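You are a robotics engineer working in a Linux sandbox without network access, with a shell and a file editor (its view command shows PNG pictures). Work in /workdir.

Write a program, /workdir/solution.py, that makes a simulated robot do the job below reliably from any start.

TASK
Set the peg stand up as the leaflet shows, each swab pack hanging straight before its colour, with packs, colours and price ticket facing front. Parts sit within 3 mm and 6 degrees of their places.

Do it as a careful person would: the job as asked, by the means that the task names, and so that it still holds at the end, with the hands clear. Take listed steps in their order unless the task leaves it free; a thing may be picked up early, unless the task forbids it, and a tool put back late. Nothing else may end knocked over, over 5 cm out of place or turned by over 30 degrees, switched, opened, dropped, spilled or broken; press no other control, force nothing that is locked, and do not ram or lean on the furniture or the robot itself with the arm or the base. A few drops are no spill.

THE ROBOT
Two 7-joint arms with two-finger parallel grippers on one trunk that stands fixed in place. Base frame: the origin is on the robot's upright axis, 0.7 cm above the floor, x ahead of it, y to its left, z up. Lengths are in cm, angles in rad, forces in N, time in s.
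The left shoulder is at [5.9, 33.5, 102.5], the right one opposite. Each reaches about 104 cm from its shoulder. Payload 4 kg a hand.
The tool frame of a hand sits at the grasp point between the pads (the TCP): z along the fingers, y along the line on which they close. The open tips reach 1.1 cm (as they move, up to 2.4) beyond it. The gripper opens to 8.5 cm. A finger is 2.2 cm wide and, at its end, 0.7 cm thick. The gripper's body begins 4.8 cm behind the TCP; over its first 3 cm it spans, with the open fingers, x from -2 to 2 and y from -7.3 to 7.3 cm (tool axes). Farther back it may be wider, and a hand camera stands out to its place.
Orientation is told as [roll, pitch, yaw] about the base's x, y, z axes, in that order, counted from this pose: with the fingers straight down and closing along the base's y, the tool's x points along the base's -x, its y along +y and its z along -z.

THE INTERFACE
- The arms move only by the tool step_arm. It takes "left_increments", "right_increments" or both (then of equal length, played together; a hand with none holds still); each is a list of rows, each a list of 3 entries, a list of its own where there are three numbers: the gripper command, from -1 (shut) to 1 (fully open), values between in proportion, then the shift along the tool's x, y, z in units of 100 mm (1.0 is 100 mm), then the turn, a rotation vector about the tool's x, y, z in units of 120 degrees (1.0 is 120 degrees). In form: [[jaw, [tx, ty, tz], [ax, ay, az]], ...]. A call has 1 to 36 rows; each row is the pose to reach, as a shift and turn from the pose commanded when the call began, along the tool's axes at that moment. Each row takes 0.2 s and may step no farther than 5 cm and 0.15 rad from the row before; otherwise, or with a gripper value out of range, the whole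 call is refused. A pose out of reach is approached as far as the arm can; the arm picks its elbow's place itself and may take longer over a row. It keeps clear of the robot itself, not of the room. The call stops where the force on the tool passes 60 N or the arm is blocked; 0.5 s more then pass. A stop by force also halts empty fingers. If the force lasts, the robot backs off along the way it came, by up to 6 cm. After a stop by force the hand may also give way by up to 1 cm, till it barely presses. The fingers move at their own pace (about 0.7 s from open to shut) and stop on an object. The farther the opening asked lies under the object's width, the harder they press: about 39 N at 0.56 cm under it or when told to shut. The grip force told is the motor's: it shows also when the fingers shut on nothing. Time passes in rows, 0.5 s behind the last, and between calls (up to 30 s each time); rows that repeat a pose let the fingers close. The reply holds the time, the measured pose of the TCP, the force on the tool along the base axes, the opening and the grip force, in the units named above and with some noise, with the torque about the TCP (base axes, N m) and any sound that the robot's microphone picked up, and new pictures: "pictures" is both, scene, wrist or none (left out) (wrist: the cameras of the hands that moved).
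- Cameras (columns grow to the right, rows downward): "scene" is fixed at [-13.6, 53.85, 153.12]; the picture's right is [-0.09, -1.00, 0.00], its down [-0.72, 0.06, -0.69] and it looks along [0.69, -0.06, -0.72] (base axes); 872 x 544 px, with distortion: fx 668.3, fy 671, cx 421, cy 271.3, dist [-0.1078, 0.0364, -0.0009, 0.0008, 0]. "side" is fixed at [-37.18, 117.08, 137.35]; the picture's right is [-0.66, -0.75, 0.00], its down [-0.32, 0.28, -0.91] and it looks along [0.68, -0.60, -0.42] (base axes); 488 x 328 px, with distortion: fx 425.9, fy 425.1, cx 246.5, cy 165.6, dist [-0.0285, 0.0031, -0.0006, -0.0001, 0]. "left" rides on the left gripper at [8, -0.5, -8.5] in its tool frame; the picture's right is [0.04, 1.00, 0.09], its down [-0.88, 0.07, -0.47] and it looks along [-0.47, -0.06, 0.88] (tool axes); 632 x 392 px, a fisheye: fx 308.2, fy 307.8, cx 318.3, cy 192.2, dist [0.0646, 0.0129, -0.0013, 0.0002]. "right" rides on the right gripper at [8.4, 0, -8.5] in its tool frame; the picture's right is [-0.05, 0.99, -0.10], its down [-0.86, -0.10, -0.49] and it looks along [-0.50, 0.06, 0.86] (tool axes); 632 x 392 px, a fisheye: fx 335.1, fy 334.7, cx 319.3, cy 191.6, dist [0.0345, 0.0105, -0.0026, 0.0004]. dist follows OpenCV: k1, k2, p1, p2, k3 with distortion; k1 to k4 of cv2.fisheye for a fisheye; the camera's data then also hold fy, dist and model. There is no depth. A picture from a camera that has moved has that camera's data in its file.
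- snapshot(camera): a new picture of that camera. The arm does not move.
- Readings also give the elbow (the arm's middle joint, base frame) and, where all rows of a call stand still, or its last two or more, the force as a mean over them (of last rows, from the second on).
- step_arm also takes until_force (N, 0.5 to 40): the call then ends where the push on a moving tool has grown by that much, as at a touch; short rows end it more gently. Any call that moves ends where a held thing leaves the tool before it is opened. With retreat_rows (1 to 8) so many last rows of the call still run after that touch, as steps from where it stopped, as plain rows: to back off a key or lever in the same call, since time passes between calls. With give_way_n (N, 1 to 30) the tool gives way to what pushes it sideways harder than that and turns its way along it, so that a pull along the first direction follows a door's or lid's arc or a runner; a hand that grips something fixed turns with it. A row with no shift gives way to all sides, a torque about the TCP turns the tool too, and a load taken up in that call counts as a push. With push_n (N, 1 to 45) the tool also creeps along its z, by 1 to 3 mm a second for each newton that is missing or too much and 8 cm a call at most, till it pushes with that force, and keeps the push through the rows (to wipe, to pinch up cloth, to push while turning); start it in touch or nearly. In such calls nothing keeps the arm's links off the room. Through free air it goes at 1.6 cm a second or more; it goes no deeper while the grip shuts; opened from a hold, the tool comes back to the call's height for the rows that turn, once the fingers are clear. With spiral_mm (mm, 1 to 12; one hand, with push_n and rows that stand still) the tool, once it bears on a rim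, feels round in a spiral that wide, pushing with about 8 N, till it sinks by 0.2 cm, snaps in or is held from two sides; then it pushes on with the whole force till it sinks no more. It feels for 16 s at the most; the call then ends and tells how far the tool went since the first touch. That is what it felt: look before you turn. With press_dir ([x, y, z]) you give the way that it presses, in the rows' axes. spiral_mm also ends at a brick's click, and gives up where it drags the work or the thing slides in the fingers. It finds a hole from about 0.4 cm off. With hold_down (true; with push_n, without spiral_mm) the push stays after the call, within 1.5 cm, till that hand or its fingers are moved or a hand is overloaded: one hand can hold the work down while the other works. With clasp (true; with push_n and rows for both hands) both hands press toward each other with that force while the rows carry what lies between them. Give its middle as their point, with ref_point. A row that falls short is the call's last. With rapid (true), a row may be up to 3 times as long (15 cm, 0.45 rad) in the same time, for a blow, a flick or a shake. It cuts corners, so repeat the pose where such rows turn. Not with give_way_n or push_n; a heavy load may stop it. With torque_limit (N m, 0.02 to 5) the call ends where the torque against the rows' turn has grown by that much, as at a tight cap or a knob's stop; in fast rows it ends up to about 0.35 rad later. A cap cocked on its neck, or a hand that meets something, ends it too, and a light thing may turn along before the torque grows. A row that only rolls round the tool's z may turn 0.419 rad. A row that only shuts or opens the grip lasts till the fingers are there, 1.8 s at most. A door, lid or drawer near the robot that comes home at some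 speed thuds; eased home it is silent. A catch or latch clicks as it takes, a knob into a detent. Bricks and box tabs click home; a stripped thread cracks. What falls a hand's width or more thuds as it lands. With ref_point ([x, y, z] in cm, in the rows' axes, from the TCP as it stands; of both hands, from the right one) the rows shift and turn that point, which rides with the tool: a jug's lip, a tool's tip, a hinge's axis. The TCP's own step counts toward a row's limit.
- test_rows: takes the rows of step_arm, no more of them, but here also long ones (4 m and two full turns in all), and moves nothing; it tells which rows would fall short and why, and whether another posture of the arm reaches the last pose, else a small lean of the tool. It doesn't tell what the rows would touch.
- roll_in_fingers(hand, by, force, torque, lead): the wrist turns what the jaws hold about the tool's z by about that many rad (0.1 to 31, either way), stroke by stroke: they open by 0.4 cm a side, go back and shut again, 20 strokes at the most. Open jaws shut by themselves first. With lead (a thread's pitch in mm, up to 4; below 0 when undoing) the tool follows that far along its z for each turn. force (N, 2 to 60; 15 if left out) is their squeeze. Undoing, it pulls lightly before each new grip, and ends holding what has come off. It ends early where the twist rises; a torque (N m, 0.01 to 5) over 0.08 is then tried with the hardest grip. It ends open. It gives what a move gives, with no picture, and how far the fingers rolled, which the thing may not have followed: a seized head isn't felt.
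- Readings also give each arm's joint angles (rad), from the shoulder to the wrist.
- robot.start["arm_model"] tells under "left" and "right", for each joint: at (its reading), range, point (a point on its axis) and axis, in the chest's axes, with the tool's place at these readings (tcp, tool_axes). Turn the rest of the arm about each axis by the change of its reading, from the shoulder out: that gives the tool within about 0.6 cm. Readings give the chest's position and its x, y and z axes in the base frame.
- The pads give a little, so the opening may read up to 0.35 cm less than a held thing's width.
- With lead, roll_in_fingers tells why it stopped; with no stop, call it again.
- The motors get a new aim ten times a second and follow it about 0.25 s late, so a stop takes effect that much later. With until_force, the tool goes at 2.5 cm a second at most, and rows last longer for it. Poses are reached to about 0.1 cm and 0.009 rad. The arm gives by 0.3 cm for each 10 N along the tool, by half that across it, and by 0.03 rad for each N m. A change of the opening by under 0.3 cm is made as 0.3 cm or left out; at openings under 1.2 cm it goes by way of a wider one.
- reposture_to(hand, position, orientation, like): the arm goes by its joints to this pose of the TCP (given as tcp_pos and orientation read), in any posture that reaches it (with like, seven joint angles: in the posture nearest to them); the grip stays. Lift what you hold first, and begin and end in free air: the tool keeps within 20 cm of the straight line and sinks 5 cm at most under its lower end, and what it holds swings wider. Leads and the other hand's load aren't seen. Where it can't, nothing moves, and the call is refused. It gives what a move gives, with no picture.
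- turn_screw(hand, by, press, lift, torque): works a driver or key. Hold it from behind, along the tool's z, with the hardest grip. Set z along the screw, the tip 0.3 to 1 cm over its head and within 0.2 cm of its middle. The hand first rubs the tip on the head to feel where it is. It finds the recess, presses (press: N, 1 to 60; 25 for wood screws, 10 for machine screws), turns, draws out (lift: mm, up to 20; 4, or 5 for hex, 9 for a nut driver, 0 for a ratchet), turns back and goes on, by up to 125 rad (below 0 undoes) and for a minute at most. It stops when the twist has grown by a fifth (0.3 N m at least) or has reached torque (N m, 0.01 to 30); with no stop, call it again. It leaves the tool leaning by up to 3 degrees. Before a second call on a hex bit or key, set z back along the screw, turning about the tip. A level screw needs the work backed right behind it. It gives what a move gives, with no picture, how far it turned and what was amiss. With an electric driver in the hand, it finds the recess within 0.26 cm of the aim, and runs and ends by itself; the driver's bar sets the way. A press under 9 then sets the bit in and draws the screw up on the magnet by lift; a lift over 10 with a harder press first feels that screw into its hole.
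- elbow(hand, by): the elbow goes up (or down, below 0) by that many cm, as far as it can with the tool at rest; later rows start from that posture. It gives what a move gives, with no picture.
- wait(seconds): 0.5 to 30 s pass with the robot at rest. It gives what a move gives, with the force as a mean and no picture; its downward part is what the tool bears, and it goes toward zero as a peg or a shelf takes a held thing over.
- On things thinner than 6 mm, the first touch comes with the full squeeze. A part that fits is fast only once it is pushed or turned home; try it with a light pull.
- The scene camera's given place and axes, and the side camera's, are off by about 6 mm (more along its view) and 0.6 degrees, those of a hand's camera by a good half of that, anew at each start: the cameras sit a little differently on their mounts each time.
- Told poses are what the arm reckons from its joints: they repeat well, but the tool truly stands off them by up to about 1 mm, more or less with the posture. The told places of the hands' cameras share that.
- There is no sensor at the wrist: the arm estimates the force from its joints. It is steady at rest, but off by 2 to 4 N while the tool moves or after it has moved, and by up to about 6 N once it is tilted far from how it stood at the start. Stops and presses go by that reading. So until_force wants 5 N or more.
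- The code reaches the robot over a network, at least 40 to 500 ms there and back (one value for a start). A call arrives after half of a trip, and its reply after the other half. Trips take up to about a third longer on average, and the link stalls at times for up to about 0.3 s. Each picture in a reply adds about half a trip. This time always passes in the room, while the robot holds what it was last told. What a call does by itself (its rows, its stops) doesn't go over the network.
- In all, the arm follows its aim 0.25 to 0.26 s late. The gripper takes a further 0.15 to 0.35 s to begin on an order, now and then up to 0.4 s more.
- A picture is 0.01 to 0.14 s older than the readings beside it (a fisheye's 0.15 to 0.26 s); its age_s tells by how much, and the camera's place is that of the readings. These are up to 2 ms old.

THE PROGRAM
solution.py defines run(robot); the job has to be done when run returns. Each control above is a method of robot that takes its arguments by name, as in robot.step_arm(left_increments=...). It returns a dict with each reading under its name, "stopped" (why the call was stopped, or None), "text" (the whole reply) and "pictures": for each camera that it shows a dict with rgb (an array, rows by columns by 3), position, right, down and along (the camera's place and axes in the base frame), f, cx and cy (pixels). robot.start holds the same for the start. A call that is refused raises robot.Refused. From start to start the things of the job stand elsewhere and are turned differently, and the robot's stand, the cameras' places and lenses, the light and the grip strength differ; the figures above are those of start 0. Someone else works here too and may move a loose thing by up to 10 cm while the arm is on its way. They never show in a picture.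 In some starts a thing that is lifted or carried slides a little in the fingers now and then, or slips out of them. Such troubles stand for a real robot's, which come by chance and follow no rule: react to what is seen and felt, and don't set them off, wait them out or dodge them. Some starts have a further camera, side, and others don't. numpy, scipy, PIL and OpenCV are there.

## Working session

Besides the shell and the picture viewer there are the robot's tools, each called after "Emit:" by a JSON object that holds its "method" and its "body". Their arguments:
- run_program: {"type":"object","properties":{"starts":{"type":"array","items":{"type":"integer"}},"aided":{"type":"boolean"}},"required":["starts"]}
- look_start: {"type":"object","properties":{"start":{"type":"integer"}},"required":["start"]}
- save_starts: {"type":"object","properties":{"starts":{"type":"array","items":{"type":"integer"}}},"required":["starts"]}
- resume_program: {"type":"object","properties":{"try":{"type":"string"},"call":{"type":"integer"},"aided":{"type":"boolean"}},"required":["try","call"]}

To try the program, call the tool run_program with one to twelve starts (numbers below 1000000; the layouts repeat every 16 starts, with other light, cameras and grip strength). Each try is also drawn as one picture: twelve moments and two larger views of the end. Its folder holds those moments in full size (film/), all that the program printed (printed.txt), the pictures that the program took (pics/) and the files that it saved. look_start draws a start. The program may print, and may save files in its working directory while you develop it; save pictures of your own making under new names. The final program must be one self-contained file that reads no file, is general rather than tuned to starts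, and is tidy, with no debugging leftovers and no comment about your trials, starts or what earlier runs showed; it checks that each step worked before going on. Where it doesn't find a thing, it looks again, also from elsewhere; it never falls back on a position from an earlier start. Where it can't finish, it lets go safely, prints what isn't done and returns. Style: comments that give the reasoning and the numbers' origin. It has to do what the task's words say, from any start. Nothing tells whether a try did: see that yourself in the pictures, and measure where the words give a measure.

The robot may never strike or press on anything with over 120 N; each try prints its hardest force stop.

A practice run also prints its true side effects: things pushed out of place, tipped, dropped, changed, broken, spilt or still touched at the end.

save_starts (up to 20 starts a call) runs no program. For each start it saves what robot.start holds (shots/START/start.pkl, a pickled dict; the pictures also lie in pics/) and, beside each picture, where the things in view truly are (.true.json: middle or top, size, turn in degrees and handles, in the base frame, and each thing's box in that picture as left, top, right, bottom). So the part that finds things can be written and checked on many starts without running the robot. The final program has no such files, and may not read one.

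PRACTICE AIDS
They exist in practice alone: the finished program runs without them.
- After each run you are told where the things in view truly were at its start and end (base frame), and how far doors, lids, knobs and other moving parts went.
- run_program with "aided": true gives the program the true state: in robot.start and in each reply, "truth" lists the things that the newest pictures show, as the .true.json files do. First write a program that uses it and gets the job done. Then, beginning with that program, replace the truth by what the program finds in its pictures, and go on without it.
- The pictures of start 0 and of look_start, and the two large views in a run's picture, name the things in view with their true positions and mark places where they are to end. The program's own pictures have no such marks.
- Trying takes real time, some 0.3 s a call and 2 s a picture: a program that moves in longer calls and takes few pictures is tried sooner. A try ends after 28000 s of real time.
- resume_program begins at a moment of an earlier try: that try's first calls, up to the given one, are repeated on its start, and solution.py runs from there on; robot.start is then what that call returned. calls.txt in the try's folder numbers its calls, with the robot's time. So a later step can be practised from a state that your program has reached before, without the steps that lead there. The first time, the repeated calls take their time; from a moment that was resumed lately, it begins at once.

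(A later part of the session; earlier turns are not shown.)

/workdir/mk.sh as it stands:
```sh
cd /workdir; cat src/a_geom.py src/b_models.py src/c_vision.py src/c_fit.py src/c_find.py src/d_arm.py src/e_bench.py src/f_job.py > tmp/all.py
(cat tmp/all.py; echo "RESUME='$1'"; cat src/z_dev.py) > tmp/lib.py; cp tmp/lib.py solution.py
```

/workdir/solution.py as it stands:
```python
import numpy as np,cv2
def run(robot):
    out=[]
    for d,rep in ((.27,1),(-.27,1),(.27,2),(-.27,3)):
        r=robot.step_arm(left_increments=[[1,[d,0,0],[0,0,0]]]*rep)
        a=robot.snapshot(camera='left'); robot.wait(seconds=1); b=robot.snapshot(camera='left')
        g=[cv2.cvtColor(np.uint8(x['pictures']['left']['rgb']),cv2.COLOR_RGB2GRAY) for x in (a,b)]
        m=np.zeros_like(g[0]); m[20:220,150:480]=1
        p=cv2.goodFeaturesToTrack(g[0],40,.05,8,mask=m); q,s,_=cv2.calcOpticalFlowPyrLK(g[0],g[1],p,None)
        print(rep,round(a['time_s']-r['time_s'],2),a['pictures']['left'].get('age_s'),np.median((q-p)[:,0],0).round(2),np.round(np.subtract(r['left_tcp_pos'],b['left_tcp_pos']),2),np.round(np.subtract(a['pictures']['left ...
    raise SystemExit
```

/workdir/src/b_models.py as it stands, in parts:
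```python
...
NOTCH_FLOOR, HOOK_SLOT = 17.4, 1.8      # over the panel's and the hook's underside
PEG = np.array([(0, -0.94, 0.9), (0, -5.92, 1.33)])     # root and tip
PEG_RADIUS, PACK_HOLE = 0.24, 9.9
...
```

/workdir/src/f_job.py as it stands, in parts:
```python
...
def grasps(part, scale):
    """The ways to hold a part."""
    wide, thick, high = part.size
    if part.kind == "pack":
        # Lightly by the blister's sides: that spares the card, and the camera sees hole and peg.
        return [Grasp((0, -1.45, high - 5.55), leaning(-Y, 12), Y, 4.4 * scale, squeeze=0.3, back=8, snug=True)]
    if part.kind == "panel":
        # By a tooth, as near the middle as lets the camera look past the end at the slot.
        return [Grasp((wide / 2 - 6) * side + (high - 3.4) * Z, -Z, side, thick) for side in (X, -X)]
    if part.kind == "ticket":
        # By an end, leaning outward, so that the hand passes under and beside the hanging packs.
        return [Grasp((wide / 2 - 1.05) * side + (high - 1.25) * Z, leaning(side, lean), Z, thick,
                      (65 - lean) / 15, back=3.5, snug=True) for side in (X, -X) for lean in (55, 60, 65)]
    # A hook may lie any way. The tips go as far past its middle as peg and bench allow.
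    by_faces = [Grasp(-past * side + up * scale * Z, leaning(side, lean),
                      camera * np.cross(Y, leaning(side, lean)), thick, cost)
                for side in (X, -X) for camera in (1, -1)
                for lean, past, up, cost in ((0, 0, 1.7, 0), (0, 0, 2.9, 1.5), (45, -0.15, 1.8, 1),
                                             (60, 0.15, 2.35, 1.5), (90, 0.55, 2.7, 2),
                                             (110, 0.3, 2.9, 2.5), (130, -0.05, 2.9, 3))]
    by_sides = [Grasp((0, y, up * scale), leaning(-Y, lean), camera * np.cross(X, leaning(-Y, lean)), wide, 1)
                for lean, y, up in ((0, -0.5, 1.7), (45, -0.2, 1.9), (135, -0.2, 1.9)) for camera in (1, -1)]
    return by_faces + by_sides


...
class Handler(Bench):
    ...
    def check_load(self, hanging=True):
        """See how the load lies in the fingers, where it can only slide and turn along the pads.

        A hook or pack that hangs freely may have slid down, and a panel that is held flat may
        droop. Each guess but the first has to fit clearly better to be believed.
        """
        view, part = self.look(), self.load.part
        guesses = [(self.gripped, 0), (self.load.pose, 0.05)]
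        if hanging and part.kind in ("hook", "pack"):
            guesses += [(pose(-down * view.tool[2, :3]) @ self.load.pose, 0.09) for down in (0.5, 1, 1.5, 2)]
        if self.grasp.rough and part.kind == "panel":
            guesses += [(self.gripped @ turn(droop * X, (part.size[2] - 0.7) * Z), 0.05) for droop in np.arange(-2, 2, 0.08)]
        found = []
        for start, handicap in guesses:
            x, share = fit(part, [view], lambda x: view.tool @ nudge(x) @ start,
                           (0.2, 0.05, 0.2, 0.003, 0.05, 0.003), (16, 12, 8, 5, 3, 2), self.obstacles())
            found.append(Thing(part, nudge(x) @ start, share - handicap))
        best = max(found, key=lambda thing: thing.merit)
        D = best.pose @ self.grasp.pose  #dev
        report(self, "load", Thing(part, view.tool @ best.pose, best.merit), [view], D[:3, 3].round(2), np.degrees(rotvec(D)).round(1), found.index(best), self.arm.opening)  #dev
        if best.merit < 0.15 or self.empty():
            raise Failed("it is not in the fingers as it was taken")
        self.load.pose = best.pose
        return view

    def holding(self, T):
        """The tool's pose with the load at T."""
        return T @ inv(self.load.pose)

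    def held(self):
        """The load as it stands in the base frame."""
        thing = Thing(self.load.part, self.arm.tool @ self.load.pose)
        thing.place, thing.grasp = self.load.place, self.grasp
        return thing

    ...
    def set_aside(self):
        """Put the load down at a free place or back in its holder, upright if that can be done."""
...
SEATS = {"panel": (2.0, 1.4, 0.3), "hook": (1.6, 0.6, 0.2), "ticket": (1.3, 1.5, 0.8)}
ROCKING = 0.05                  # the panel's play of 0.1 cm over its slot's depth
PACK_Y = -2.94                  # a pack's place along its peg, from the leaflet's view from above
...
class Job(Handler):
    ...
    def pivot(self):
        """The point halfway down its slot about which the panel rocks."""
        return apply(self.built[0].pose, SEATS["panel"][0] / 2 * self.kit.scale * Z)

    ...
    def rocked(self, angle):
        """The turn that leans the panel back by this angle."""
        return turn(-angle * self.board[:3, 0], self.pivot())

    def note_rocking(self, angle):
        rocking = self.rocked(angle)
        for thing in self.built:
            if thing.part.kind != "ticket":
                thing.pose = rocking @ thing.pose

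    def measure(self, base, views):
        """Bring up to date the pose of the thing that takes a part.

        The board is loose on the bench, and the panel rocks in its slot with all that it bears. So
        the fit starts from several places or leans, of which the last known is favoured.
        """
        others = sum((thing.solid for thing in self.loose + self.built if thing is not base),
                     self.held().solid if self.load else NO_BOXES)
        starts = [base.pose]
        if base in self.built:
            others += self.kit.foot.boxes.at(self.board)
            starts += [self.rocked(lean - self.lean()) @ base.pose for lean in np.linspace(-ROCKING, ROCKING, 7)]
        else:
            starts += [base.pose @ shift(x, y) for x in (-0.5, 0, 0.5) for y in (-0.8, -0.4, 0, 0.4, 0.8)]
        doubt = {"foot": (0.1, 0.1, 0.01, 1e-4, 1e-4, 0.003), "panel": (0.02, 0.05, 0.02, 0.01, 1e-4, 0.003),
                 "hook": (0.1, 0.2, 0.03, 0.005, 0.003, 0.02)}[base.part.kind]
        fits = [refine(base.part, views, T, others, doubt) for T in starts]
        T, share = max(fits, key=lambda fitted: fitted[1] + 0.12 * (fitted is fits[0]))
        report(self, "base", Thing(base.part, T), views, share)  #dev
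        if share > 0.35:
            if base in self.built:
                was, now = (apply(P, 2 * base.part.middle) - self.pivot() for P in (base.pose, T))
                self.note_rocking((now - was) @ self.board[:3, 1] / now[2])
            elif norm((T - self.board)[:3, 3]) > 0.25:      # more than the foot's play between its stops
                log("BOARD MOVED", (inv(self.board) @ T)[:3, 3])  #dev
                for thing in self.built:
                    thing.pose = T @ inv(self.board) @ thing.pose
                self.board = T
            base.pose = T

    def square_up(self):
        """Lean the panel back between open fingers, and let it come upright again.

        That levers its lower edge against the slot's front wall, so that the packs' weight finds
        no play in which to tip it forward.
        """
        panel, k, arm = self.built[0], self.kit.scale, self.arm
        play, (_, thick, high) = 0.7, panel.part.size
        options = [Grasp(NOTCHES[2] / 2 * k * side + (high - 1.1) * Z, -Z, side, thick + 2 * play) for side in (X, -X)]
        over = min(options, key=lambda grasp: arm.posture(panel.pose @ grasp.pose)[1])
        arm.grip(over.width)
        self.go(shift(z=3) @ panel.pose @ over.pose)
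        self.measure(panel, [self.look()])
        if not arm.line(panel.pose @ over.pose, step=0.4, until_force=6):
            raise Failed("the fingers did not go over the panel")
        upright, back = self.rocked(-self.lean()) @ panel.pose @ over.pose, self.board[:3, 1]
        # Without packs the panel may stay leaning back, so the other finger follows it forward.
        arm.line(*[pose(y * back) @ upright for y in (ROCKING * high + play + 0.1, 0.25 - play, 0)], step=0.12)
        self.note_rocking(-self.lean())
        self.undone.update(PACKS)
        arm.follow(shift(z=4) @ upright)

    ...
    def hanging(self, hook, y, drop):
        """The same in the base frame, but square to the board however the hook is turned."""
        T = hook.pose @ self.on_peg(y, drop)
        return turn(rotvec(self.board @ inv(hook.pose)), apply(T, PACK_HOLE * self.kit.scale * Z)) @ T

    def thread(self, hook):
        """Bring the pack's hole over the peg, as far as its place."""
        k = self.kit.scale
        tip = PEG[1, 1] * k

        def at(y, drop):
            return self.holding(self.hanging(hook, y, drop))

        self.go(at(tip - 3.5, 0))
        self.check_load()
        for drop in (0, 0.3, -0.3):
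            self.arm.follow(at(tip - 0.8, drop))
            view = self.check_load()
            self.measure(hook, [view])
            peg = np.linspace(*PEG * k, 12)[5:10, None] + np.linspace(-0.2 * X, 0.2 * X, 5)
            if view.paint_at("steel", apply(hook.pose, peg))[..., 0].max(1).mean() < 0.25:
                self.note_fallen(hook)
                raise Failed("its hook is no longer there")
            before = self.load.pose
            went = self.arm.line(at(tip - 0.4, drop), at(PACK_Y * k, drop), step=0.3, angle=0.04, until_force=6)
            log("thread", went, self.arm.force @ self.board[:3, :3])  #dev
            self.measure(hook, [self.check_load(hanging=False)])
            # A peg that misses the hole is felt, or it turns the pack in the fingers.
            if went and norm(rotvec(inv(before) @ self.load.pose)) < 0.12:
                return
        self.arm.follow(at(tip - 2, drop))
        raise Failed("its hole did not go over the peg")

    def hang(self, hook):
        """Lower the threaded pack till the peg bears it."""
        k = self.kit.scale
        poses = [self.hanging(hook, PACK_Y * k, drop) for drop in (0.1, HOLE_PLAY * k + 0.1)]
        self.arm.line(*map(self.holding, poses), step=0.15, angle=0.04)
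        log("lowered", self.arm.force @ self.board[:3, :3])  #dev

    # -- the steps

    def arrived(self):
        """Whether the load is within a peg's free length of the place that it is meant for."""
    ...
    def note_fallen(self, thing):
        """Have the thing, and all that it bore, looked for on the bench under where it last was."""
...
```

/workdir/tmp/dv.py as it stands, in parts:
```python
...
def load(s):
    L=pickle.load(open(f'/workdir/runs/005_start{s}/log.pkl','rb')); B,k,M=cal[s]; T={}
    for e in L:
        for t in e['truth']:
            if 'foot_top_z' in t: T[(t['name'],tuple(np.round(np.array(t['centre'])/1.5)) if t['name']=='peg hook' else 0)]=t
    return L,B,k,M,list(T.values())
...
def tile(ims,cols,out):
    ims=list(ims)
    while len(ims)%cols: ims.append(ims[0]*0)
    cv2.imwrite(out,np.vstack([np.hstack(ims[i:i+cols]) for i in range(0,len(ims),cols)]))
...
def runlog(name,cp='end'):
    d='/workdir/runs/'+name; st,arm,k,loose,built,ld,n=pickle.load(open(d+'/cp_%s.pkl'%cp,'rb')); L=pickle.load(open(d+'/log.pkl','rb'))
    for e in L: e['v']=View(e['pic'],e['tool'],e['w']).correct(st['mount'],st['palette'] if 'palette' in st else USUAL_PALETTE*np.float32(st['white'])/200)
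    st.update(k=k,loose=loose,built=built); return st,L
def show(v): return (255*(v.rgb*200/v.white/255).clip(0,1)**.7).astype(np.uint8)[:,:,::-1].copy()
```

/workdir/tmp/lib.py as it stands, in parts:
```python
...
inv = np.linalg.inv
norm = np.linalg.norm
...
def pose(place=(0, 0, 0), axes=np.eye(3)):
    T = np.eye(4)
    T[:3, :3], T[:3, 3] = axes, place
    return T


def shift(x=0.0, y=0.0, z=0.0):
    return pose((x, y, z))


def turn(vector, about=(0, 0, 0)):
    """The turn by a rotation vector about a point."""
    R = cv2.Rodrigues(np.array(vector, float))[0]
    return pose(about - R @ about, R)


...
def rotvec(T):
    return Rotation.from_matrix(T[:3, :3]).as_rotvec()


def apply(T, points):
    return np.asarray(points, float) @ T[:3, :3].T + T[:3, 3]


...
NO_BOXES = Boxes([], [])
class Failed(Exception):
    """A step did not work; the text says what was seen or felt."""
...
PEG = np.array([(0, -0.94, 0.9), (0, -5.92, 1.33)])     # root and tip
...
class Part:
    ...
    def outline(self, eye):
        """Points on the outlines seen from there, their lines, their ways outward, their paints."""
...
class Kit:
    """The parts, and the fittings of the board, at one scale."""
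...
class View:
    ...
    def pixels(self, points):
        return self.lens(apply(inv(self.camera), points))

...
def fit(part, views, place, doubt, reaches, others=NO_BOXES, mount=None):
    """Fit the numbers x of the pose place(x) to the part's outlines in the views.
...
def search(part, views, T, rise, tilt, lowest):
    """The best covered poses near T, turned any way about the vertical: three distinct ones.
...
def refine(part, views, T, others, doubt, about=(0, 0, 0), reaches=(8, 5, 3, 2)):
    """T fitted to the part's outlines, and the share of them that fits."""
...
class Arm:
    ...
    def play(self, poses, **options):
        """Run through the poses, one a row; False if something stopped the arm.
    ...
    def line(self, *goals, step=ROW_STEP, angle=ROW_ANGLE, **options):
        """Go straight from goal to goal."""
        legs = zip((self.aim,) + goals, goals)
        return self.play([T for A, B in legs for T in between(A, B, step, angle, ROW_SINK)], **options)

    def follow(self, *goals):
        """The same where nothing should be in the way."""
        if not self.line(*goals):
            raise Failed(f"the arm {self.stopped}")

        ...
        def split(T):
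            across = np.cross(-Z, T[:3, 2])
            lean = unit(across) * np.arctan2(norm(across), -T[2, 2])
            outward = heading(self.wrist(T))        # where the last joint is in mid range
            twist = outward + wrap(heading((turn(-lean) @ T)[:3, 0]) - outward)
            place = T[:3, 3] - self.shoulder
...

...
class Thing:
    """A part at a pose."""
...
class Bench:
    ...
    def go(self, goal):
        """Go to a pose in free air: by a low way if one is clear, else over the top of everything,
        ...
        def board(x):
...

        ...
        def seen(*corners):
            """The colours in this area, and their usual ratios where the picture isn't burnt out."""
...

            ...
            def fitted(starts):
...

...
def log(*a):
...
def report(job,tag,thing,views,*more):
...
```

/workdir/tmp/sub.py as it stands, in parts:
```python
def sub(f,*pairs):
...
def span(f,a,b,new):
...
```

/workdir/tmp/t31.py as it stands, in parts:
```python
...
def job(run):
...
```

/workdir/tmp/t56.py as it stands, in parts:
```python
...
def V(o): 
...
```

Emit:
{"method": "run_program", "body": {"starts": [211,213,97], "aided": true}}

```text
start 211: the program crashed; ended at 4 s after 4 calls; force stops 0; side effects: none; picture: runs/028_start211/film.png
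truly, at the start (base frame, cm): back panel middle [46.5, 70.4, 80.8], turned 129.0 degrees; peg hook middle [23.4, 73.1, 72.8], turned -164.0 degrees; blue swab pack middle [59.7, 28.1, 77.1], turned -51.0 degrees; peg hook middle [64.6, 50.0, 73.7], turned 19.0 degrees; green swab pack middle [72.0, 24.3, 77.1], turned -51.0 degrees; peg hook middle [44.7, 35.2, 73.7], turned -23.0 degrees; orange swab pack middle [70.6, 37.0, 77.1], turned -51.0 degrees; price ticket middle [41.0, 66.0, 73.8], turned 129.0 degrees; stand foot middle [54.4, 46.7, 73.1], turned -51.0 degrees; peg stand board middle [54.4, 46.7, 72.7], turned -51.0 degrees
truly, at the end (base frame, cm): back panel middle [46.5, 70.4, 80.8], turned 129.0 degrees; peg hook middle [23.4, 73.1, 72.8], turned -164.0 degrees; blue swab pack middle [59.7, 28.1, 77.1], turned -51.0 degrees; peg hook middle [64.6, 50.0, 73.7], turned 19.0 degrees; green swab pack middle [72.0, 24.3, 77.1], turned -51.0 degrees; peg hook middle [44.7, 35.2, 73.7], turned -23.0 degrees; orange swab pack middle [70.6, 37.0, 77.1], turned -51.0 degrees; price ticket middle [41.0, 66.0, 73.8], turned 129.0 degrees; stand foot middle [54.4, 46.7, 73.1], turned -51.0 degrees; peg stand board middle [54.4, 46.7, 72.7], turned -51.0 degrees
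Traceback (most recent call last):
  File "solution.py", line 10, in run
    print(rep,round(a['time_s']-r['time_s'],2),a['pictures']['left'].get('age_s'),np.median((q-p)[:,0],0).round(2),np.round(np.subtract(r['left_tcp_pos'],b['left_tcp_pos']),2),np.round(np.subtract(a['pictures']['left']['position'],b['pictures']['left']['position']),2))
                    ~^^^^^^^^^^
KeyError: 'time_s'

start 213: the program crashed; ended at 4 s after 4 calls; force stops 0; side effects: none; picture: runs/028_start213/film.png
truly, at the start (base frame, cm): back panel middle [48.0, 71.9, 82.3], turned 129.0 degrees; peg hook middle [32.4, 72.9, 74.6], turned 24.0 degrees; blue swab pack middle [61.2, 29.7, 78.7], turned -51.0 degrees; peg hook middle [31.1, 51.8, 73.5], turned -73.0 degrees; green swab pack middle [73.5, 25.8, 78.7], turned -51.0 degrees; peg hook middle [63.4, 56.0, 75.2], turned -148.0 degrees; orange swab pack middle [72.1, 38.5, 78.7], turned -51.0 degrees; price ticket middle [42.6, 67.5, 75.3], turned 129.0 degrees; stand foot middle [55.9, 48.2, 74.7], turned -51.0 degrees; peg stand board middle [55.9, 48.2, 74.2], turned -51.0 degrees
truly, at the end (base frame, cm): back panel middle [48.0, 71.9, 82.3], turned 129.0 degrees; peg hook middle [32.4, 72.9, 74.6], turned 24.0 degrees; blue swab pack middle [61.2, 29.7, 78.7], turned -51.0 degrees; peg hook middle [31.1, 51.8, 73.5], turned -73.0 degrees; green swab pack middle [73.5, 25.8, 78.7], turned -51.0 degrees; peg hook middle [63.4, 56.0, 75.2], turned -148.0 degrees; orange swab pack middle [72.1, 38.5, 78.7], turned -51.0 degrees; price ticket middle [42.6, 67.5, 75.3], turned 129.0 degrees; stand foot middle [55.9, 48.2, 74.7], turned -51.0 degrees; peg stand board middle [55.9, 48.2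, 74.2], turned -51.0 degrees
Traceback (most recent call last):
  File "solution.py", line 10, in run
    print(rep,round(a['time_s']-r['time_s'],2),a['pictures']['left'].get('age_s'),np.median((q-p)[:,0],0).round(2),np.round(np.subtract(r['left_tcp_pos'],b['left_tcp_pos']),2),np.round(np.subtract(a['pictures']['left']['position'],b['pictures']['left']['position']),2))
                    ~^^^^^^^^^^
KeyError: 'time_s'

start 97: the program crashed; ended at 4 s after 4 calls; force stops 0; side effects: none; picture: runs/028_start97/film.png
truly, at the start (base frame, cm): back panel middle [39.8, 78.0, 82.1], turned 133.0 degrees; peg hook middle [37.6, 53.8, 74.7], turned -165.0 degrees; blue swab pack middle [58.3, 34.7, 78.3], turned -48.0 degrees; peg hook middle [24.1, 74.8, 74.7], turned 154.0 degrees; green swab pack middle [71.2, 31.2, 78.3], turned -48.0 degrees; peg hook middle [31.6, 57.4, 74.7], turned -35.0 degrees; orange swab pack middle [69.2, 44.4, 78.3], turned -48.0 degrees; price ticket middle [37.2, 73.2, 74.8], turned 132.0 degrees; stand foot middle [52.0, 53.8, 74.1], turned -48.0 degrees; peg stand board middle [52.0, 53.8, 73.7], turned -48.0 degrees
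truly, at the end (base frame, cm): back panel middle [39.8, 78.0, 82.1], turned 133.0 degrees; peg hook middle [37.6, 53.8, 74.7], turned -165.0 degrees; blue swab pack middle [58.3, 34.7, 78.3], turned -48.0 degrees; peg hook middle [24.1, 74.8, 74.7], turned 154.0 degrees; green swab pack middle [71.2, 31.2, 78.3], turned -48.0 degrees; peg hook middle [31.6, 57.4, 74.7], turned -35.0 degrees; orange swab pack middle [69.2, 44.4, 78.3], turned -48.0 degrees; price ticket middle [37.2, 73.2, 74.8], turned 132.0 degrees; stand foot middle [52.0, 53.8, 74.1], turned -48.0 degrees; peg stand board middle [52.0, 53.8, 73.7], turned -48.0 degrees
Traceback (most recent call last):
  File "solution.py", line 10, in run
    print(rep,round(a['time_s']-r['time_s'],2),a['pictures']['left'].get('age_s'),np.median((q-p)[:,0],0).round(2),np.round(np.subtract(r['left_tcp_pos'],b['left_tcp_pos']),2),np.round(np.subtract(a['pictures']['left']['position'],b['pictures']['left']['position']),2))
                    ~^^^^^^^^^^
KeyError: 'time_s'
```

```bash
cd /workdir; sed -i "s/round(a\['time_s'\]-r\['time_s'\],2),//; s/np.round(np.subtract(r\['left_tcp_pos'\],b\['left_tcp_pos'\]),2),//" solution.py
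```

```text
(no output)
```

Emit:
{"method": "run_program", "body": {"starts": [211,213], "aided": true}}

```text
start 211: the program ran to its end; ended at 13 s after 16 calls; force stops 0; side effects: none; picture: runs/029_start211/film.png
truly, at the start (base frame, cm): back panel middle [46.5, 70.4, 80.8], turned 129.0 degrees; peg hook middle [23.4, 73.1, 72.8], turned -164.0 degrees; blue swab pack middle [59.7, 28.1, 77.1], turned -51.0 degrees; peg hook middle [64.6, 50.0, 73.7], turned 19.0 degrees; green swab pack middle [72.0, 24.3, 77.1], turned -51.0 degrees; peg hook middle [44.7, 35.2, 73.7], turned -23.0 degrees; orange swab pack middle [70.6, 37.0, 77.1], turned -51.0 degrees; price ticket middle [41.0, 66.0, 73.8], turned 129.0 degrees; stand foot middle [54.4, 46.7, 73.1], turned -51.0 degrees; peg stand board middle [54.4, 46.7, 72.7], turned -51.0 degrees
truly, at the end (base frame, cm): back panel middle [46.5, 70.4, 80.8], turned 129.0 degrees; peg hook middle [23.4, 73.1, 72.8], turned -164.0 degrees; blue swab pack middle [59.7, 28.1, 77.1], turned -51.0 degrees; peg hook middle [64.6, 50.0, 73.7], turned 19.0 degrees; green swab pack middle [72.0, 24.3, 77.1], turned -51.0 degrees; peg hook middle [44.7, 35.2, 73.7], turned -23.0 degrees; orange swab pack middle [70.6, 37.0, 77.1], turned -51.0 degrees; price ticket middle [41.0, 66.0, 73.8], turned 129.0 degrees; stand foot middle [54.4, 46.7, 73.1], turned -51.0 degrees; peg stand board middle [54.4, 46.7, 72.7], turned -51.0 degrees
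1 0.17 [-0.02 -0.02] [0.   0.   0.01]
1 0.184 [-0.2  -0.03] [0.01 0.   0.  ]
2 0.199 [0.09 0.1 ] [-0.02  0.01  0.01]
3 0.17 [-0.05  0.1 ] [0. 0. 0.]

start 213: the program ran to its end; ended at 15 s after 16 calls; force stops 0; side effects: none; picture: runs/029_start213/film.png
truly, at the start (base frame, cm): back panel middle [48.0, 71.9, 82.3], turned 129.0 degrees; peg hook middle [32.4, 72.9, 74.6], turned 24.0 degrees; blue swab pack middle [61.2, 29.7, 78.7], turned -51.0 degrees; peg hook middle [31.1, 51.8, 73.5], turned -73.0 degrees; green swab pack middle [73.5, 25.8, 78.7], turned -51.0 degrees; peg hook middle [63.4, 56.0, 75.2], turned -148.0 degrees; orange swab pack middle [72.1, 38.5, 78.7], turned -51.0 degrees; price ticket middle [42.6, 67.5, 75.3], turned 129.0 degrees; stand foot middle [55.9, 48.2, 74.7], turned -51.0 degrees; peg stand board middle [55.9, 48.2, 74.2], turned -51.0 degrees
truly, at the end (base frame, cm): back panel middle [48.0, 71.9, 82.3], turned 129.0 degrees; peg hook middle [32.4, 72.9, 74.6], turned 24.0 degrees; blue swab pack middle [61.2, 29.7, 78.7], turned -51.0 degrees; peg hook middle [31.1, 51.8, 73.5], turned -73.0 degrees; green swab pack middle [73.5, 25.8, 78.7], turned -51.0 degrees; peg hook middle [63.4, 56.0, 75.2], turned -148.0 degrees; orange swab pack middle [72.1, 38.5, 78.7], turned -51.0 degrees; price ticket middle [42.6, 67.5, 75.3], turned 129.0 degrees; stand foot middle [55.9, 48.2, 74.7], turned -51.0 degrees; peg stand board middle [55.9, 48.2, 74.2], turned -51.0 degrees
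1 0.249 [0.43 0.17] [0.01 0.   0.  ]
1 0.231 [-0.12 -0.13] [0.01 0.   0.  ]
2 0.243 [-0.22  0.2 ] [-0.01  0.    0.  ]
3 0.226 [-0.16  0.03] [0. 0. 0.]
```

```bash
cd /workdir; sh mk.sh; cd tmp; cat > t60.py <<'E'
from t56 import *
ims=[]
for o in [o for o in O if (o['run'],o['col']) in (('025_start97','orange'),('027_start28','green'),('027_start28','blue'))]:
    k=o['k']; B=o['st']['board']; vs=V(o); R=lambda t:turn(np.radians(t['yaw'])*Z)@turn(np.radians(t['tilt'])*X); kit=Kit(k)
    Tt=pose(o['h']['centre'])@R(o['h'])@pose(k*np.array([0,2.5,-1.9])); T,s=refine(kit.hook,vs[:2],o['hook'],NO_BOXES,(.15,.3,.3,.04,.003,.04))
    print(o['h'],[((inv(B)@P)[:3,3],np.degrees(rotvec(inv(B)@P))) for P in (Tt,o['hook'],T)],16.2*k)
    for v in vs[:2]:
        c=v.pixels(apply(T,k*PEG[1:]))[0]-(0,85); A=np.array([[3,0,3*(52-c[0])],[0,3,3*(110-c[1])]]); im=cv2.warpAffine(show(v),A,(312,660),flags=cv2.INTER_CUBIC)
        for P,col in ((T,(255,0,255)),(Tt,(0,255,255))):
            for p in v.pixels(apply(P,kit.hook.outline(apply(inv(P),v.camera[:3,3]))[0])): cv2.circle(im,tuple(np.int32((A@np.r_[p,1])*16).tolist()),24,col,-1,cv2.LINE_AA,4)
        ims.append(im)
tile(ims,6,'a.jpg')
E
python3 t60.py
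```

```text
{'name': 'peg hook', 'centre': [56.8, 49.6, 90.5], 'size': [1.9, 6.7, 3.7], 'yaw': -48.0, 'tilt': 0, 'foot_top_z': [88.6, 92.3]} [(array([ 6.39,  3.25, 15.79]), array([0.  , 0.  , 0.24])), (array([ 6.42,  3.24, 15.81]), array([ 1.4, -0.2, -0.6])), (array([ 6.37,  3.29, 15.62]), array([ 1.15, -0.2 ,  0.09]))] 15.718795504303015
{'name': 'peg hook', 'centre': [50.0, 49.0, 90.2], 'size': [1.9, 6.5, 3.6], 'yaw': -50.0, 'tilt': 0, 'foot_top_z': [88.4, 92.0]} [(array([-6.22,  3.3 , 15.46]), array([ 0.  ,  0.  , -0.12])), (array([-6.27,  3.34, 15.37]), array([ 0.3, -0. ,  0.1])), (array([-6.25,  3.28, 15.52]), array([-0.9 , -0.09,  0.26]))] 15.414080379070766
{'name': 'peg hook', 'centre': [54.0, 44.3, 90.2], 'size': [1.9, 6.5, 3.6], 'yaw': -50.0, 'tilt': 0, 'foot_top_z': [88.3, 92.0]} [(array([-0.04,  3.33, 15.46]), array([ 0.  ,  0.  , -0.12])), (array([-0.05,  3.28, 15.33]), array([ 1.2, -0.2,  0.6])), (array([-0.06,  3.3 , 15.26]), array([ 0.46, -0.17,  0.11]))] 15.414080379070766
```

View /workdir/tmp/a.jpg

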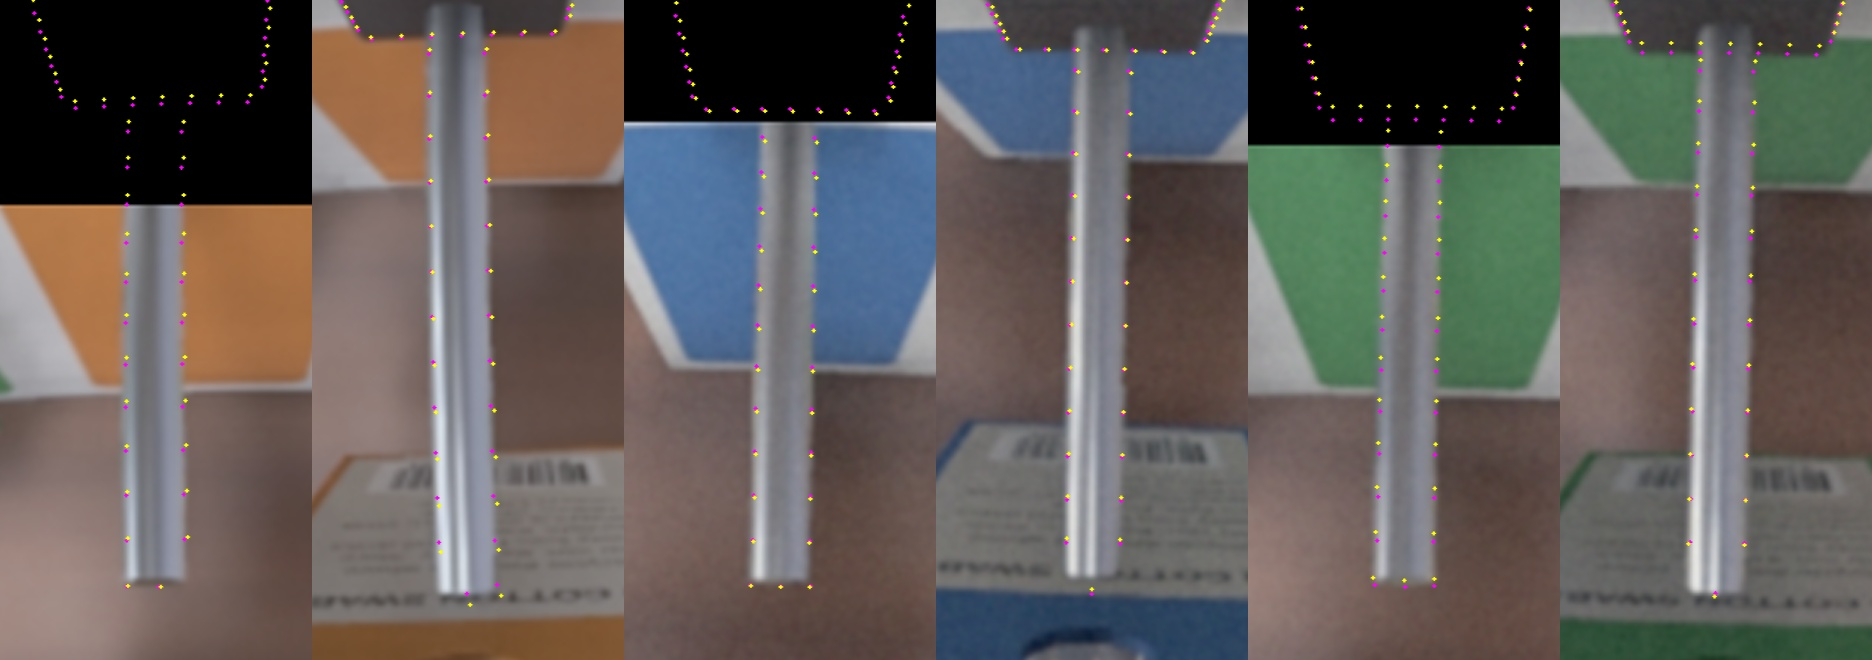

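```bash
cd /workdir/tmp; cat > t61.py <<'E'
from t56 import *
import lib,multiprocessing as mp
cv2.setNumThreads(1); PEG[1,1]=float(sys.argv[1])
def one(o):
    k=o['k']; B=o['st']['board']; v=V(o); R=lambda t,s=1:turn(np.radians(t['yaw'])*Z)@turn(s*np.radians(t['tilt'])*X); h=o['h']
    sg=1 if apply(inv(B),h['centre'])[1]<1.0*k else -1
    tt=h['centre']+apply(R(h,sg),k*np.array([0,PEG[1,1]+2.5,-.57])); th=o['p']['centre']+apply(R(o['p']),k*np.array([0,.7,4.3]))
    kit=Kit(k); x=np.round(apply(inv(B),h['centre'])[0]/6.4)*6.6*k; piv=-14.6*k*Z; out=[]
    for view in v[1:]:
        F=[refine(kit.hook,[view],B@shift(x,3.5*k,16.2*k)@turn(a*X,piv),NO_BOXES,(.1,.03,.01,.012,.003,.02),piv) for a in np.linspace(-.08,.08,9)]
        T,s=max(F,key=share_of); out+=[(T,s)]
    T=out[0][0]; e=(apply(T,k*PEG[1])-tt)@B[:3,:3]; p=(apply(o['pack'],9.9*k*Z)-th)@B[:3,:3]
    return np.r_[e,e-p,out[0][1],out[1][1],(out[1][0]-T)[:3,3]@B[:3,1],h['tilt']*sg]
O=[o for o in O if abs(o['off'][0])<2 and int(o['run'][:3])>14]
with mp.Pool(2) as p: A=np.array(p.map(one,O))
print(A.mean(0),A.std(0),A.min(0),A.max(0),sep='\n')
for o,a in zip(O,A):
    if abs(a[5]-A[:,5].mean())>.14 or abs(a[4])>.2 or abs(a[3])>.12 or min(a[6:8])<.5 or abs(a[8])>.2: print(o['run'],o['col'][0],a)
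E
python3 t61.py -5.87
```

```text
[0.03 0.04 0.01 0.01 0.04 0.01 0.8  0.38 0.03 0.37]
[0.06 0.26 0.12 0.06 0.26 0.12 0.09 0.09 0.37 0.72]
[-0.17 -0.28 -0.2  -0.15 -0.11 -0.19  0.34  0.2  -1.58  0.  ]
[0.24 1.74 0.63 0.12 1.77 0.6  0.94 0.69 1.26 3.  ]
015_start14 b [ 0.05  0.03  0.14 -0.02  0.03  0.11  0.77  0.35 -0.74  0.  ]
015_start14 g [ 0.06  0.06  0.16  0.01  0.01  0.14  0.8   0.33 -0.02  0.  ]
015_start14 o [0.06 0.04 0.13 0.   0.04 0.12 0.79 0.37 0.07 1.  ]
015_start3 b [0.   0.03 0.07 0.   0.01 0.02 0.72 0.25 0.49 0.  ]
015_start3 g [ 0.01  1.74  0.63 -0.02  1.77  0.6   0.58  0.58 -1.58  2.  ]
019_start10 b [ 0.01 -0.11 -0.03 -0.04 -0.08 -0.14  0.75  0.34  0.08  0.  ]
019_start10 o [-0.02 -0.05 -0.03  0.01 -0.03 -0.02  0.82  0.35  0.04  0.  ]
020_start11 b [-0.02  0.    0.05 -0.08  0.09  0.1   0.79  0.2   0.02  0.  ]
020_start11 g [-0.    0.07  0.06 -0.05  0.2   0.18  0.87  0.25 -0.04  0.  ]
020_start11 o [ 0.04 -0.09  0.06  0.03  0.01  0.09  0.81  0.28  0.06  1.  ]
020_start12 b [ 0.04 -0.1  -0.15  0.04  0.04 -0.07  0.86  0.33 -0.39  0.  ]
020_start12 g [ 0.03 -0.1  -0.2   0.11  0.06 -0.19  0.81  0.36  0.01  0.  ]
020_start12 o [-0.17  0.15 -0.02 -0.15  0.26  0.03  0.34  0.4  -0.23  1.  ]
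021_start15 b [ 0.   -0.18  0.05 -0.05 -0.02  0.15  0.69  0.26  0.04  0.  ]
021_start15 g [-0.   -0.28  0.01 -0.01 -0.06  0.1   0.74  0.34  0.24  0.  ]
021_start15 o [-0.02 -0.1   0.05  0.03 -0.    0.11  0.73  0.34  0.01  0.  ]
025_start100 b [-0.04 -0.06 -0.05 -0.07 -0.01 -0.03  0.88  0.39 -0.    0.  ]
025_start100 g [ 0.03 -0.19 -0.07 -0.02 -0.11 -0.07  0.85  0.37  0.15  0.  ]
025_start100 o [ 0.01 -0.16 -0.1   0.01 -0.07 -0.05  0.85  0.38  0.15  0.  ]
025_start101 b [ 0.06  0.58  0.26  0.04  0.63  0.27  0.89  0.44 -0.56  0.  ]
025_start101 g [-0.   -0.16  0.02 -0.   -0.07  0.06  0.93  0.42  0.02  0.  ]
025_start101 o [ 0.02 -0.1   0.04  0.   -0.04  0.02  0.85  0.43  0.06  1.  ]
025_start102 b [ 0.05 -0.01 -0.    0.03 -0.02 -0.04  0.71  0.36 -0.21  0.  ]
025_start102 g [ 0.03  0.06  0.03  0.04  0.06  0.04  0.78  0.39 -0.09  1.  ]
025_start102 o [ 0.08  0.01  0.04  0.06 -0.02 -0.01  0.7   0.29 -0.28  1.  ]
025_start96 b [ 0.06  0.02 -0.02 -0.01 -0.01  0.02  0.77  0.41 -0.03  0.  ]
025_start96 g [ 0.04  0.03 -0.01  0.02 -0.05  0.02  0.83  0.39 -0.03  0.  ]
025_start96 o [ 0.05 -0.01 -0.08 -0.02 -0.08 -0.04  0.84  0.42  0.05  0.  ]
025_start96 g [ 0.04  0.02 -0.04  0.06 -0.07 -0.1   0.83  0.31 -0.16  0.  ]
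025_start97 g [ 0.04 -0.04 -0.12  0.12 -0.05 -0.14  0.88  0.51  0.03  0.  ]
025_start97 o [-0.03 -0.02 -0.14 -0.04 -0.06 -0.19  0.86  0.48  0.03  0.  ]
025_start99 b [ 0.02  0.03 -0.04 -0.02 -0.07 -0.1   0.81  0.38  0.    0.  ]
025_start99 g [ 0.08  0.02 -0.1   0.02  0.   -0.1   0.87  0.34  0.25  1.  ]
027_start103 b [ 0.11  0.04  0.04  0.07 -0.   -0.04  0.81  0.34  0.03  0.  ]
027_start103 g [ 0.06  0.04  0.03 -0.07  0.03 -0.03  0.85  0.33 -0.02  1.  ]
027_start103 o [-0.01  0.04 -0.   -0.04 -0.01 -0.05  0.82  0.38 -0.08  1.  ]
027_start211 b [ 0.07  0.03  0.01  0.06  0.04 -0.04  0.83  0.48 -0.03  0.  ]
027_start211 g [ 0.1  -0.04 -0.05  0.06 -0.06 -0.06  0.91  0.49  0.02  0.  ]
027_start211 o [ 0.02 -0.05 -0.04 -0.03  0.08  0.05  0.94  0.41  0.01  0.  ]
027_start213 b [ 0.09 -0.06  0.02  0.1  -0.05 -0.    0.77  0.32  0.22  0.  ]
027_start213 g [ 0.07 -0.06 -0.01  0.05 -0.11 -0.06  0.78  0.32 -0.03  0.  ]
027_start213 o [ 0.06 -0.01  0.01 -0.01 -0.07 -0.03  0.77  0.69  1.26  0.  ]
027_start213 o [-0.11  0.04 -0.02 -0.15  0.03  0.03  0.74  0.28  0.66  1.  ]
027_start216 b [-0.06  0.21  0.16  0.09  0.05  0.04  0.82  0.48  1.05  0.  ]
027_start216 b [-0.02  0.19  0.15  0.12 -0.01  0.07  0.78  0.39  0.38  0.  ]
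027_start216 g [-0.08  0.19  0.2   0.04  0.02  0.11  0.84  0.47 -0.04  3.  ]
027_start216 o [ 0.    0.22  0.2   0.06 -0.    0.11  0.85  0.23 -0.05  3.  ]
027_start24 b [ 0.14  0.13 -0.03 -0.04  0.08 -0.03  0.79  0.35  0.23  0.  ]
027_start24 g [ 0.18  0.07 -0.06 -0.   -0.01 -0.12  0.79  0.34 -0.22  0.  ]
027_start24 o [ 0.24  0.04 -0.06  0.04 -0.03 -0.09  0.85  0.4   0.17  1.  ]
027_start28 b [ 0.    0.01 -0.05  0.07  0.11  0.16  0.76  0.32  0.22  0.  ]
027_start28 g [ 0.01 -0.09 -0.08 -0.02 -0.08 -0.09  0.82  0.35  0.07  0.  ]
027_start28 o [ 0.   -0.07 -0.01  0.04 -0.08  0.04  0.8   0.39  0.12  0.  ]
027_start34 b [ 0.01  0.03 -0.02 -0.01 -0.03 -0.03  0.8   0.45 -0.02  0.  ]
027_start34 o [ 0.04 -0.03 -0.06 -0.04 -0.06 -0.14  0.79  0.43  0.05  0.  ]
```

```bash
cd /workdir/tmp; cat > e.py <<'E'
from sub import *
sub('b_models.py',('(0, -5.92, 1.33)','(0, -5.87, 1.33)'))
span('f_job.py','    def measure(self, base, views):','    def square_up','''    def measure(self, base, views):
        """Bring up to date the pose of the thing that takes a part; False if it isn't seen.

        The board is loose on the bench, and the panel rocks in its slot with all that it bears. So
        the fit starts from several places or leans, of which the last known is favoured.
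        """
        part = base.part
        others = sum((thing.solid for thing in self.loose + self.built if thing is not base),
                     self.held().solid if self.load else NO_BOXES)
        if part.kind == "hook":
            fits = [self.fit_hook(base, views, others, lean) for lean in (self.lean(), *ROCKING * np.linspace(-1.2, 1.6, 8))]
        elif part.kind == "panel":
            fits = [refine(part, views, self.rocked(lean - self.lean()) @ base.pose,
                           others + self.kit.foot.boxes.at(self.board), (0.02, 0.05, 0.02, 0.01, 1e-4, 0.003))
                    for lean in (self.lean(), *ROCKING * np.linspace(-1, 1, 7))]
        else:
            fits = [refine(part, views, base.pose @ shift(x, y), others, (0.1, 0.1, 0.01, 1e-4, 1e-4, 0.003))
                    for x in (0, -0.5, 0.5) for y in (0, -0.8, -0.4, 0.4, 0.8)]
        T, share = max(fits, key=lambda fitted: fitted[1] + 0.12 * (fitted is fits[0]))
        report(self, "base", Thing(base.part, T), views, share)  #dev
        if share < 0.35:
            return False
        if part.kind != "foot":
            top = apply(T, 2 * part.middle if part.kind == "panel" else HOOK_SLOT * Z) - self.pivot()
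            self.note_rocking(top @ self.board[:3, 1] / top[2] - self.lean())
        elif norm((T - self.board)[:3, 3]) > 0.25:      # more than the foot's play between its stops
            log("BOARD MOVED", (inv(self.board) @ T)[:3, 3])  #dev
            for thing in self.built:
                thing.pose = T @ inv(self.board) @ thing.pose
            self.board = T
        base.pose = T
        return True

    def fit_hook(self, hook, views, others, lean):
        """A hook's pose in its notch with the panel at about this lean, and the share that fits.

        The kit's sizes give the peg's height better than pictures from above do, so a rise is
        fitted only to take up the camera's own error. Under a pack the hook tips in its play.
        """
        k = self.kit.scale
        tipped = turn(ROCKING * any(thing.place[0] is hook for thing in self.built) * X, HOOK_SLOT * k * Z)

        def place(x):
            return (self.board @ self.built[0].place[1] @ turn(-(lean + x[0]) * X, SEATS["panel"][0] / 2 * k * Z)
                    @ hook.place[1] @ shift(x[1], 0, x[2]) @ turn(x[3] * Z) @ tipped)

        x, share = fit(hook.part, views, place, (0.012, 0.1, 0.1, 0.02), (8, 5, 3, 2), others)
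        return place(x * (1, 1, 0, 1)), share

''')
span('f_job.py','    def thread(self, hook):','    def hang(self','''    def thread(self, hook):
        """Bring the pack's hole over the peg, as far as its place."""
        k, pack = self.kit.scale, self.load
        tip = PEG[1, 1] * k

        def at(y, drop):
            return self.holding(self.hanging(hook, y, drop))

        def advance(y, drop):
            """A peg that misses the hole is hardly felt, but it rocks back and turns the pack."""
            before, merit = pack.pose, pack.merit
            went = self.arm.line(at(y, drop), step=0.3, angle=0.04, until_force=6)
            log("thread", went, self.arm.force @ self.board[:3, :3])  #dev
            with contextlib.suppress(Failed):
                self.measure(hook, [self.check_load(hanging=False)])
                hole = apply(inv(hook.pose) @ self.held().pose, PACK_HOLE * k * Z)
                log("hole", hole[1] - y, norm(rotvec(inv(before) @ pack.pose)), pack.merit / merit)  #dev
                return went and hole[1] > y - 0.9 and norm(rotvec(inv(before) @ pack.pose)) < 0.1 and pack.merit > 0.4 * merit

        self.go(at(tip - 3, -5))            # from higher up, the camera has the whole hook in view
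        if not self.measure(hook, [self.check_load()]):
            self.note_fallen(hook)
            self.set_aside()
            raise Failed("its hook is no longer there")
        for drop in (0, 0.25, -0.25):
            self.arm.follow(at(tip - 2.5, drop), at(tip - 1, drop))
            self.measure(hook, [self.check_load()])
            if norm(rotvec(pack.pose @ self.grasp.pose)) > 0.17:
                self.arm.follow(at(tip - 3, drop))
                self.set_aside()
                raise Failed("it has turned in the fingers")
            self.arm.follow(at(tip - 0.5, drop))
            if advance(tip + 1.7, drop) and advance(PACK_Y * k, drop):
                return
            self.arm.line(pose(-4.5 * self.board[:3, 1]) @ self.arm.aim, step=0.5)
        raise Failed("its hole did not go over the peg")

''')
sub('f_job.py',('''        if self.grasp.rough and part.kind == "panel":
            guesses +=''','''        if part.kind == "pack":
            guesses += [(turn(angle * Y) @ self.load.pose, 0.12) for angle in (-0.3, -0.15, 0.15, 0.3, 0.45)]
        if self.grasp.rough and part.kind == "panel":
            guesses +='''),
('''A hook or pack that hangs freely may have slid down, and a panel that is held flat may
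        droop. Each guess but the first has to fit clearly better to be believed.''','''A hook or pack that hangs freely may have slid down, a pack may have been turned, and a
        panel that is held flat may droop. Each guess but the first has to fit clearly better.'''),
('''        self.load.pose = best.pose
''','''        self.load.pose, self.load.merit = best.pose, best.merit
'''))
E
python3 e.py; sh ../mk.sh; grep -h "load .* pack" ../runs/02[0157]*/dbg.txt | python3 -c "
import sys,re,numpy as np
A=[]
for l in sys.stdin:
    m=re.findall(r'\[(.*?)\]',l); A.append(np.r_[np.array(m[3].split(),float),np.array(m[4].split(),float)[1],float(re.search(r' m(\S+)',l)[1])])
A=np.array(A); print(len(A)); print(np.quantile(A,[0,.01,.05,.5,.95,.99,1],axis=0).round(2))"; grep "blue\|base hook\|AGAIN" ../runs/027_start28/dbg.txt | cut -c1-220 | tail -22
```

```text
226
[[-0.67 -0.09 -0.33 -4.3   0.09]
 [-0.55 -0.08 -0.3  -3.55  0.5 ]
 [-0.06 -0.05 -0.24 -1.82  0.59]
 [ 0.12  0.02 -0.02  0.1   0.75]
 [ 0.28  0.07  0.24  2.08  0.9 ]
 [ 0.32  0.09  1.1   3.4   0.93]
 [ 0.35  0.1   1.49  3.6   0.93]]
[208 467s] #58 base hook m1.00 [-6.27  3.34 15.37] [ 0.3 -0.   0.1] 0.541 ERR [-0.05  0.03 -0.1 ] yaw -50/-50.0 tilt 0/0
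[210 471s] #59 load blue pack m0.69 [-6.3   1.28  7.03] [ 4.9  0.3 -0.1] [ 0.12 -0.05  0.16] [-0.1  2.5  0.1] 0 4.12 ERR [-0.05  0.02 -0.19] yaw -50/-50.0 tilt 5/4
[210 471s] #60 base hook m1.00 [-6.26  3.34 15.36] [ 0.3 -0.  -0.3] 0.242 ERR [-0.05  0.04 -0.1 ] yaw -50/-50.0 tilt 0/0
[218 483s] #61 base hook m1.00 [-6.23  3.15 15.35] [ 0.4 -0.  -0.2] 0.54 ERR [-0.02 -0.16  0.07] yaw -50/-50.0 tilt 0/3
[218 483s] #62 review blue pack m1.00 [-6.31  1.36  6.61] [ 4.8  0.2 -0.6] 0.467 [0.323] [-0.04  0.23  0.01] [-0.2  0.2 -0.7] ERR [-0.07 -0.02  0.  ] yaw -51/-50.0 tilt 5/5
[218 483s] AGAIN
[221 489s] #63 hover blue pack m1.00 [-6.32  1.39  6.61] [ 4.7  0.2 -0.6] 0.415 [0.353] 1.5 [0.018 0.021 0.001] ERR [-0.07  0.01  0.01] yaw -51/-50.0 tilt 5/5
[225 497s] #64 load blue pack m0.92 [-6.39  1.48  6.79] [ 5.2  0.3 -1. ] [ 0.09 -0.06  0.2 ] [-0.   0.8 -0.1] 0 4.12 ERR [-0.06 -0.01 -0.02] yaw -51/-51.0 tilt 5/5
[225 497s] ===== blue pack 1
[233 509s] #65 base hook m1.00 [-6.23  3.11 15.33] [ 0.5 -0.  -0.3] 0.588 ERR [-0.02 -0.2   0.05] yaw -50/-50.0 tilt 1/3
[233 509s] #66 review blue pack m1.00 [-6.31  1.03  6.55] [4.8 0.1 0.4] 0.449 [0.334] [-0.05 -0.06 -0.  ] [-0.2  0.1  0.4] ERR [-0.08 -0.07 -0.06] yaw -49/-50.0 tilt 5/5
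[251 543s] #72 base hook m1.00 [-0.05  3.28 15.33] [ 1.2 -0.2  0.6] 0.441 ERR [ 0.02 -0.08 -0.18] yaw -49/-50.0 tilt 1/0
[253 547s] #74 base hook m1.00 [-0.06  3.39 15.33] [ 1.2 -0.2  1.1] 0.309 ERR [ 0.03  0.03 -0.17] yaw -49/-50.0 tilt 1/0
[261 560s] #75 base hook m1.00 [-0.05  3.1  15.3 ] [ 1.4 -0.1 -0.3] 0.634 ERR [-0.03 -0.13 -0.01] yaw -50/-50.0 tilt 1/3
[281 600s] #82 base hook m1.00 [ 6.24  3.19 15.37] [ 1.1 -0.1 -0.2] 0.44 ERR [-0.05 -0.07 -0.03] yaw -50/-50.0 tilt 1/0
[283 604s] #84 base hook m1.00 [ 6.26  3.33 15.37] [ 0.8 -0.  -0.4] 0.315 ERR [-0.03  0.08 -0.01] yaw -50/-50.0 tilt 1/0
[291 617s] #85 base hook m1.00 [ 6.27  2.84 15.35] [ 1.3 -0.  -0.6] 0.627 ERR [-0.06 -0.15  0.04] yaw -50/-50.0 tilt 1/4
[343 755s] ===== blue pack 0
[347 763s] #99 base hook m1.00 [-6.24  3.18 15.33] [ 0.2 -0.  -0.8] 0.587 ERR [-0.14 -0.06 -0.04] yaw -51/-50.0 tilt 0/3
[347 763s] #100 review blue pack m1.00 [-6.3   1.09  6.59] [5.  0.1 0.6] 0.421 [0.343] [ 0.01 -0.11  0.02] [0.  0.1 0.6] ERR [-0.06 -0.04 -0.03] yaw -49/-50.0 tilt 5/5
[351 770s] #101 base hook m1.00 [-0.06  3.22 15.31] [ 1.1 -0.1 -1.1] 0.595 ERR [-0.14 -0.08 -0.09] yaw -51/-50.0 tilt 1/3
[355 777s] #103 base hook m1.00 [ 6.3   3.15 15.35] [ 0.1 -0.1 -0.6] 0.622 ERR [-0.06 -0.16 -0.01] yaw -50/-50.0 tilt 0/3
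```

```bash
cd /workdir/tmp; cat > t62.py <<'E'
from t31 import *
import glob,multiprocessing as mp
cv2.setNumThreads(1)
def one(d):
    run=d.split('/')[-1]; J=job(run); st,L=runlog(run); k=st['k']; B=J.board; N={e['n']:e for e in L}; out=[]
    for l in open(d+'/dbg.txt'):
        if ' review ' in l and ' pack' in l:
            e=N[int(l[1:].split()[0])]; col=l.split()[4]; p=[t for t in e['truth'] if col in t['name']]
            if not p or p[0]['tilt']>10: continue
            h=min((t for t in e['truth'] if 'hook' in t['name']),key=lambda t:norm(np.subtract(t['centre'],p[0]['centre'])))
            panel=Thing(J.kit.panel,None); panel.place=(None,shift(0,3.5*k,.6*k)); hook=Thing(J.kit.hook,None); hook.place=(panel,shift(np.round(apply(inv(B),h['centre'])[0]/6.4)*6.6*k,0,15.6*k)); pk=Thing(J.kit.packs[col],None); pk.place=(hook,None); J.built=[panel,hook,pk]
            T,s=max((J.fit_hook(hook,[e['v']],NO_BOXES,a) for a in .05*np.linspace(-1.2,1.6,8)),key=share_of)
            out.append(np.r_[(apply(T,k*np.array([0,-2.5,1.9]))-h['centre'])@B[:3,:3],s,np.array(l.split('ERR [')[1].split(']')[0].split(),float)[1]])
    return out
with mp.Pool(2) as p: A=np.array(sum(p.map(one,glob.glob('/workdir/runs/02[57]*')),[]))
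print(len(A),A.mean(0),A.std(0),A.min(0),A.max(0),(A[:,4]-A[:,1]).std(),sep='\n')
E
python3 t62.py
```

```text
94
[ 0.03 -0.01 -0.03  0.71 -0.04]
[0.07 0.06 0.06 0.06 0.06]
[-0.12 -0.19 -0.14  0.54 -0.16]
[0.25 0.14 0.1  0.83 0.09]
0.040826330441192854
```

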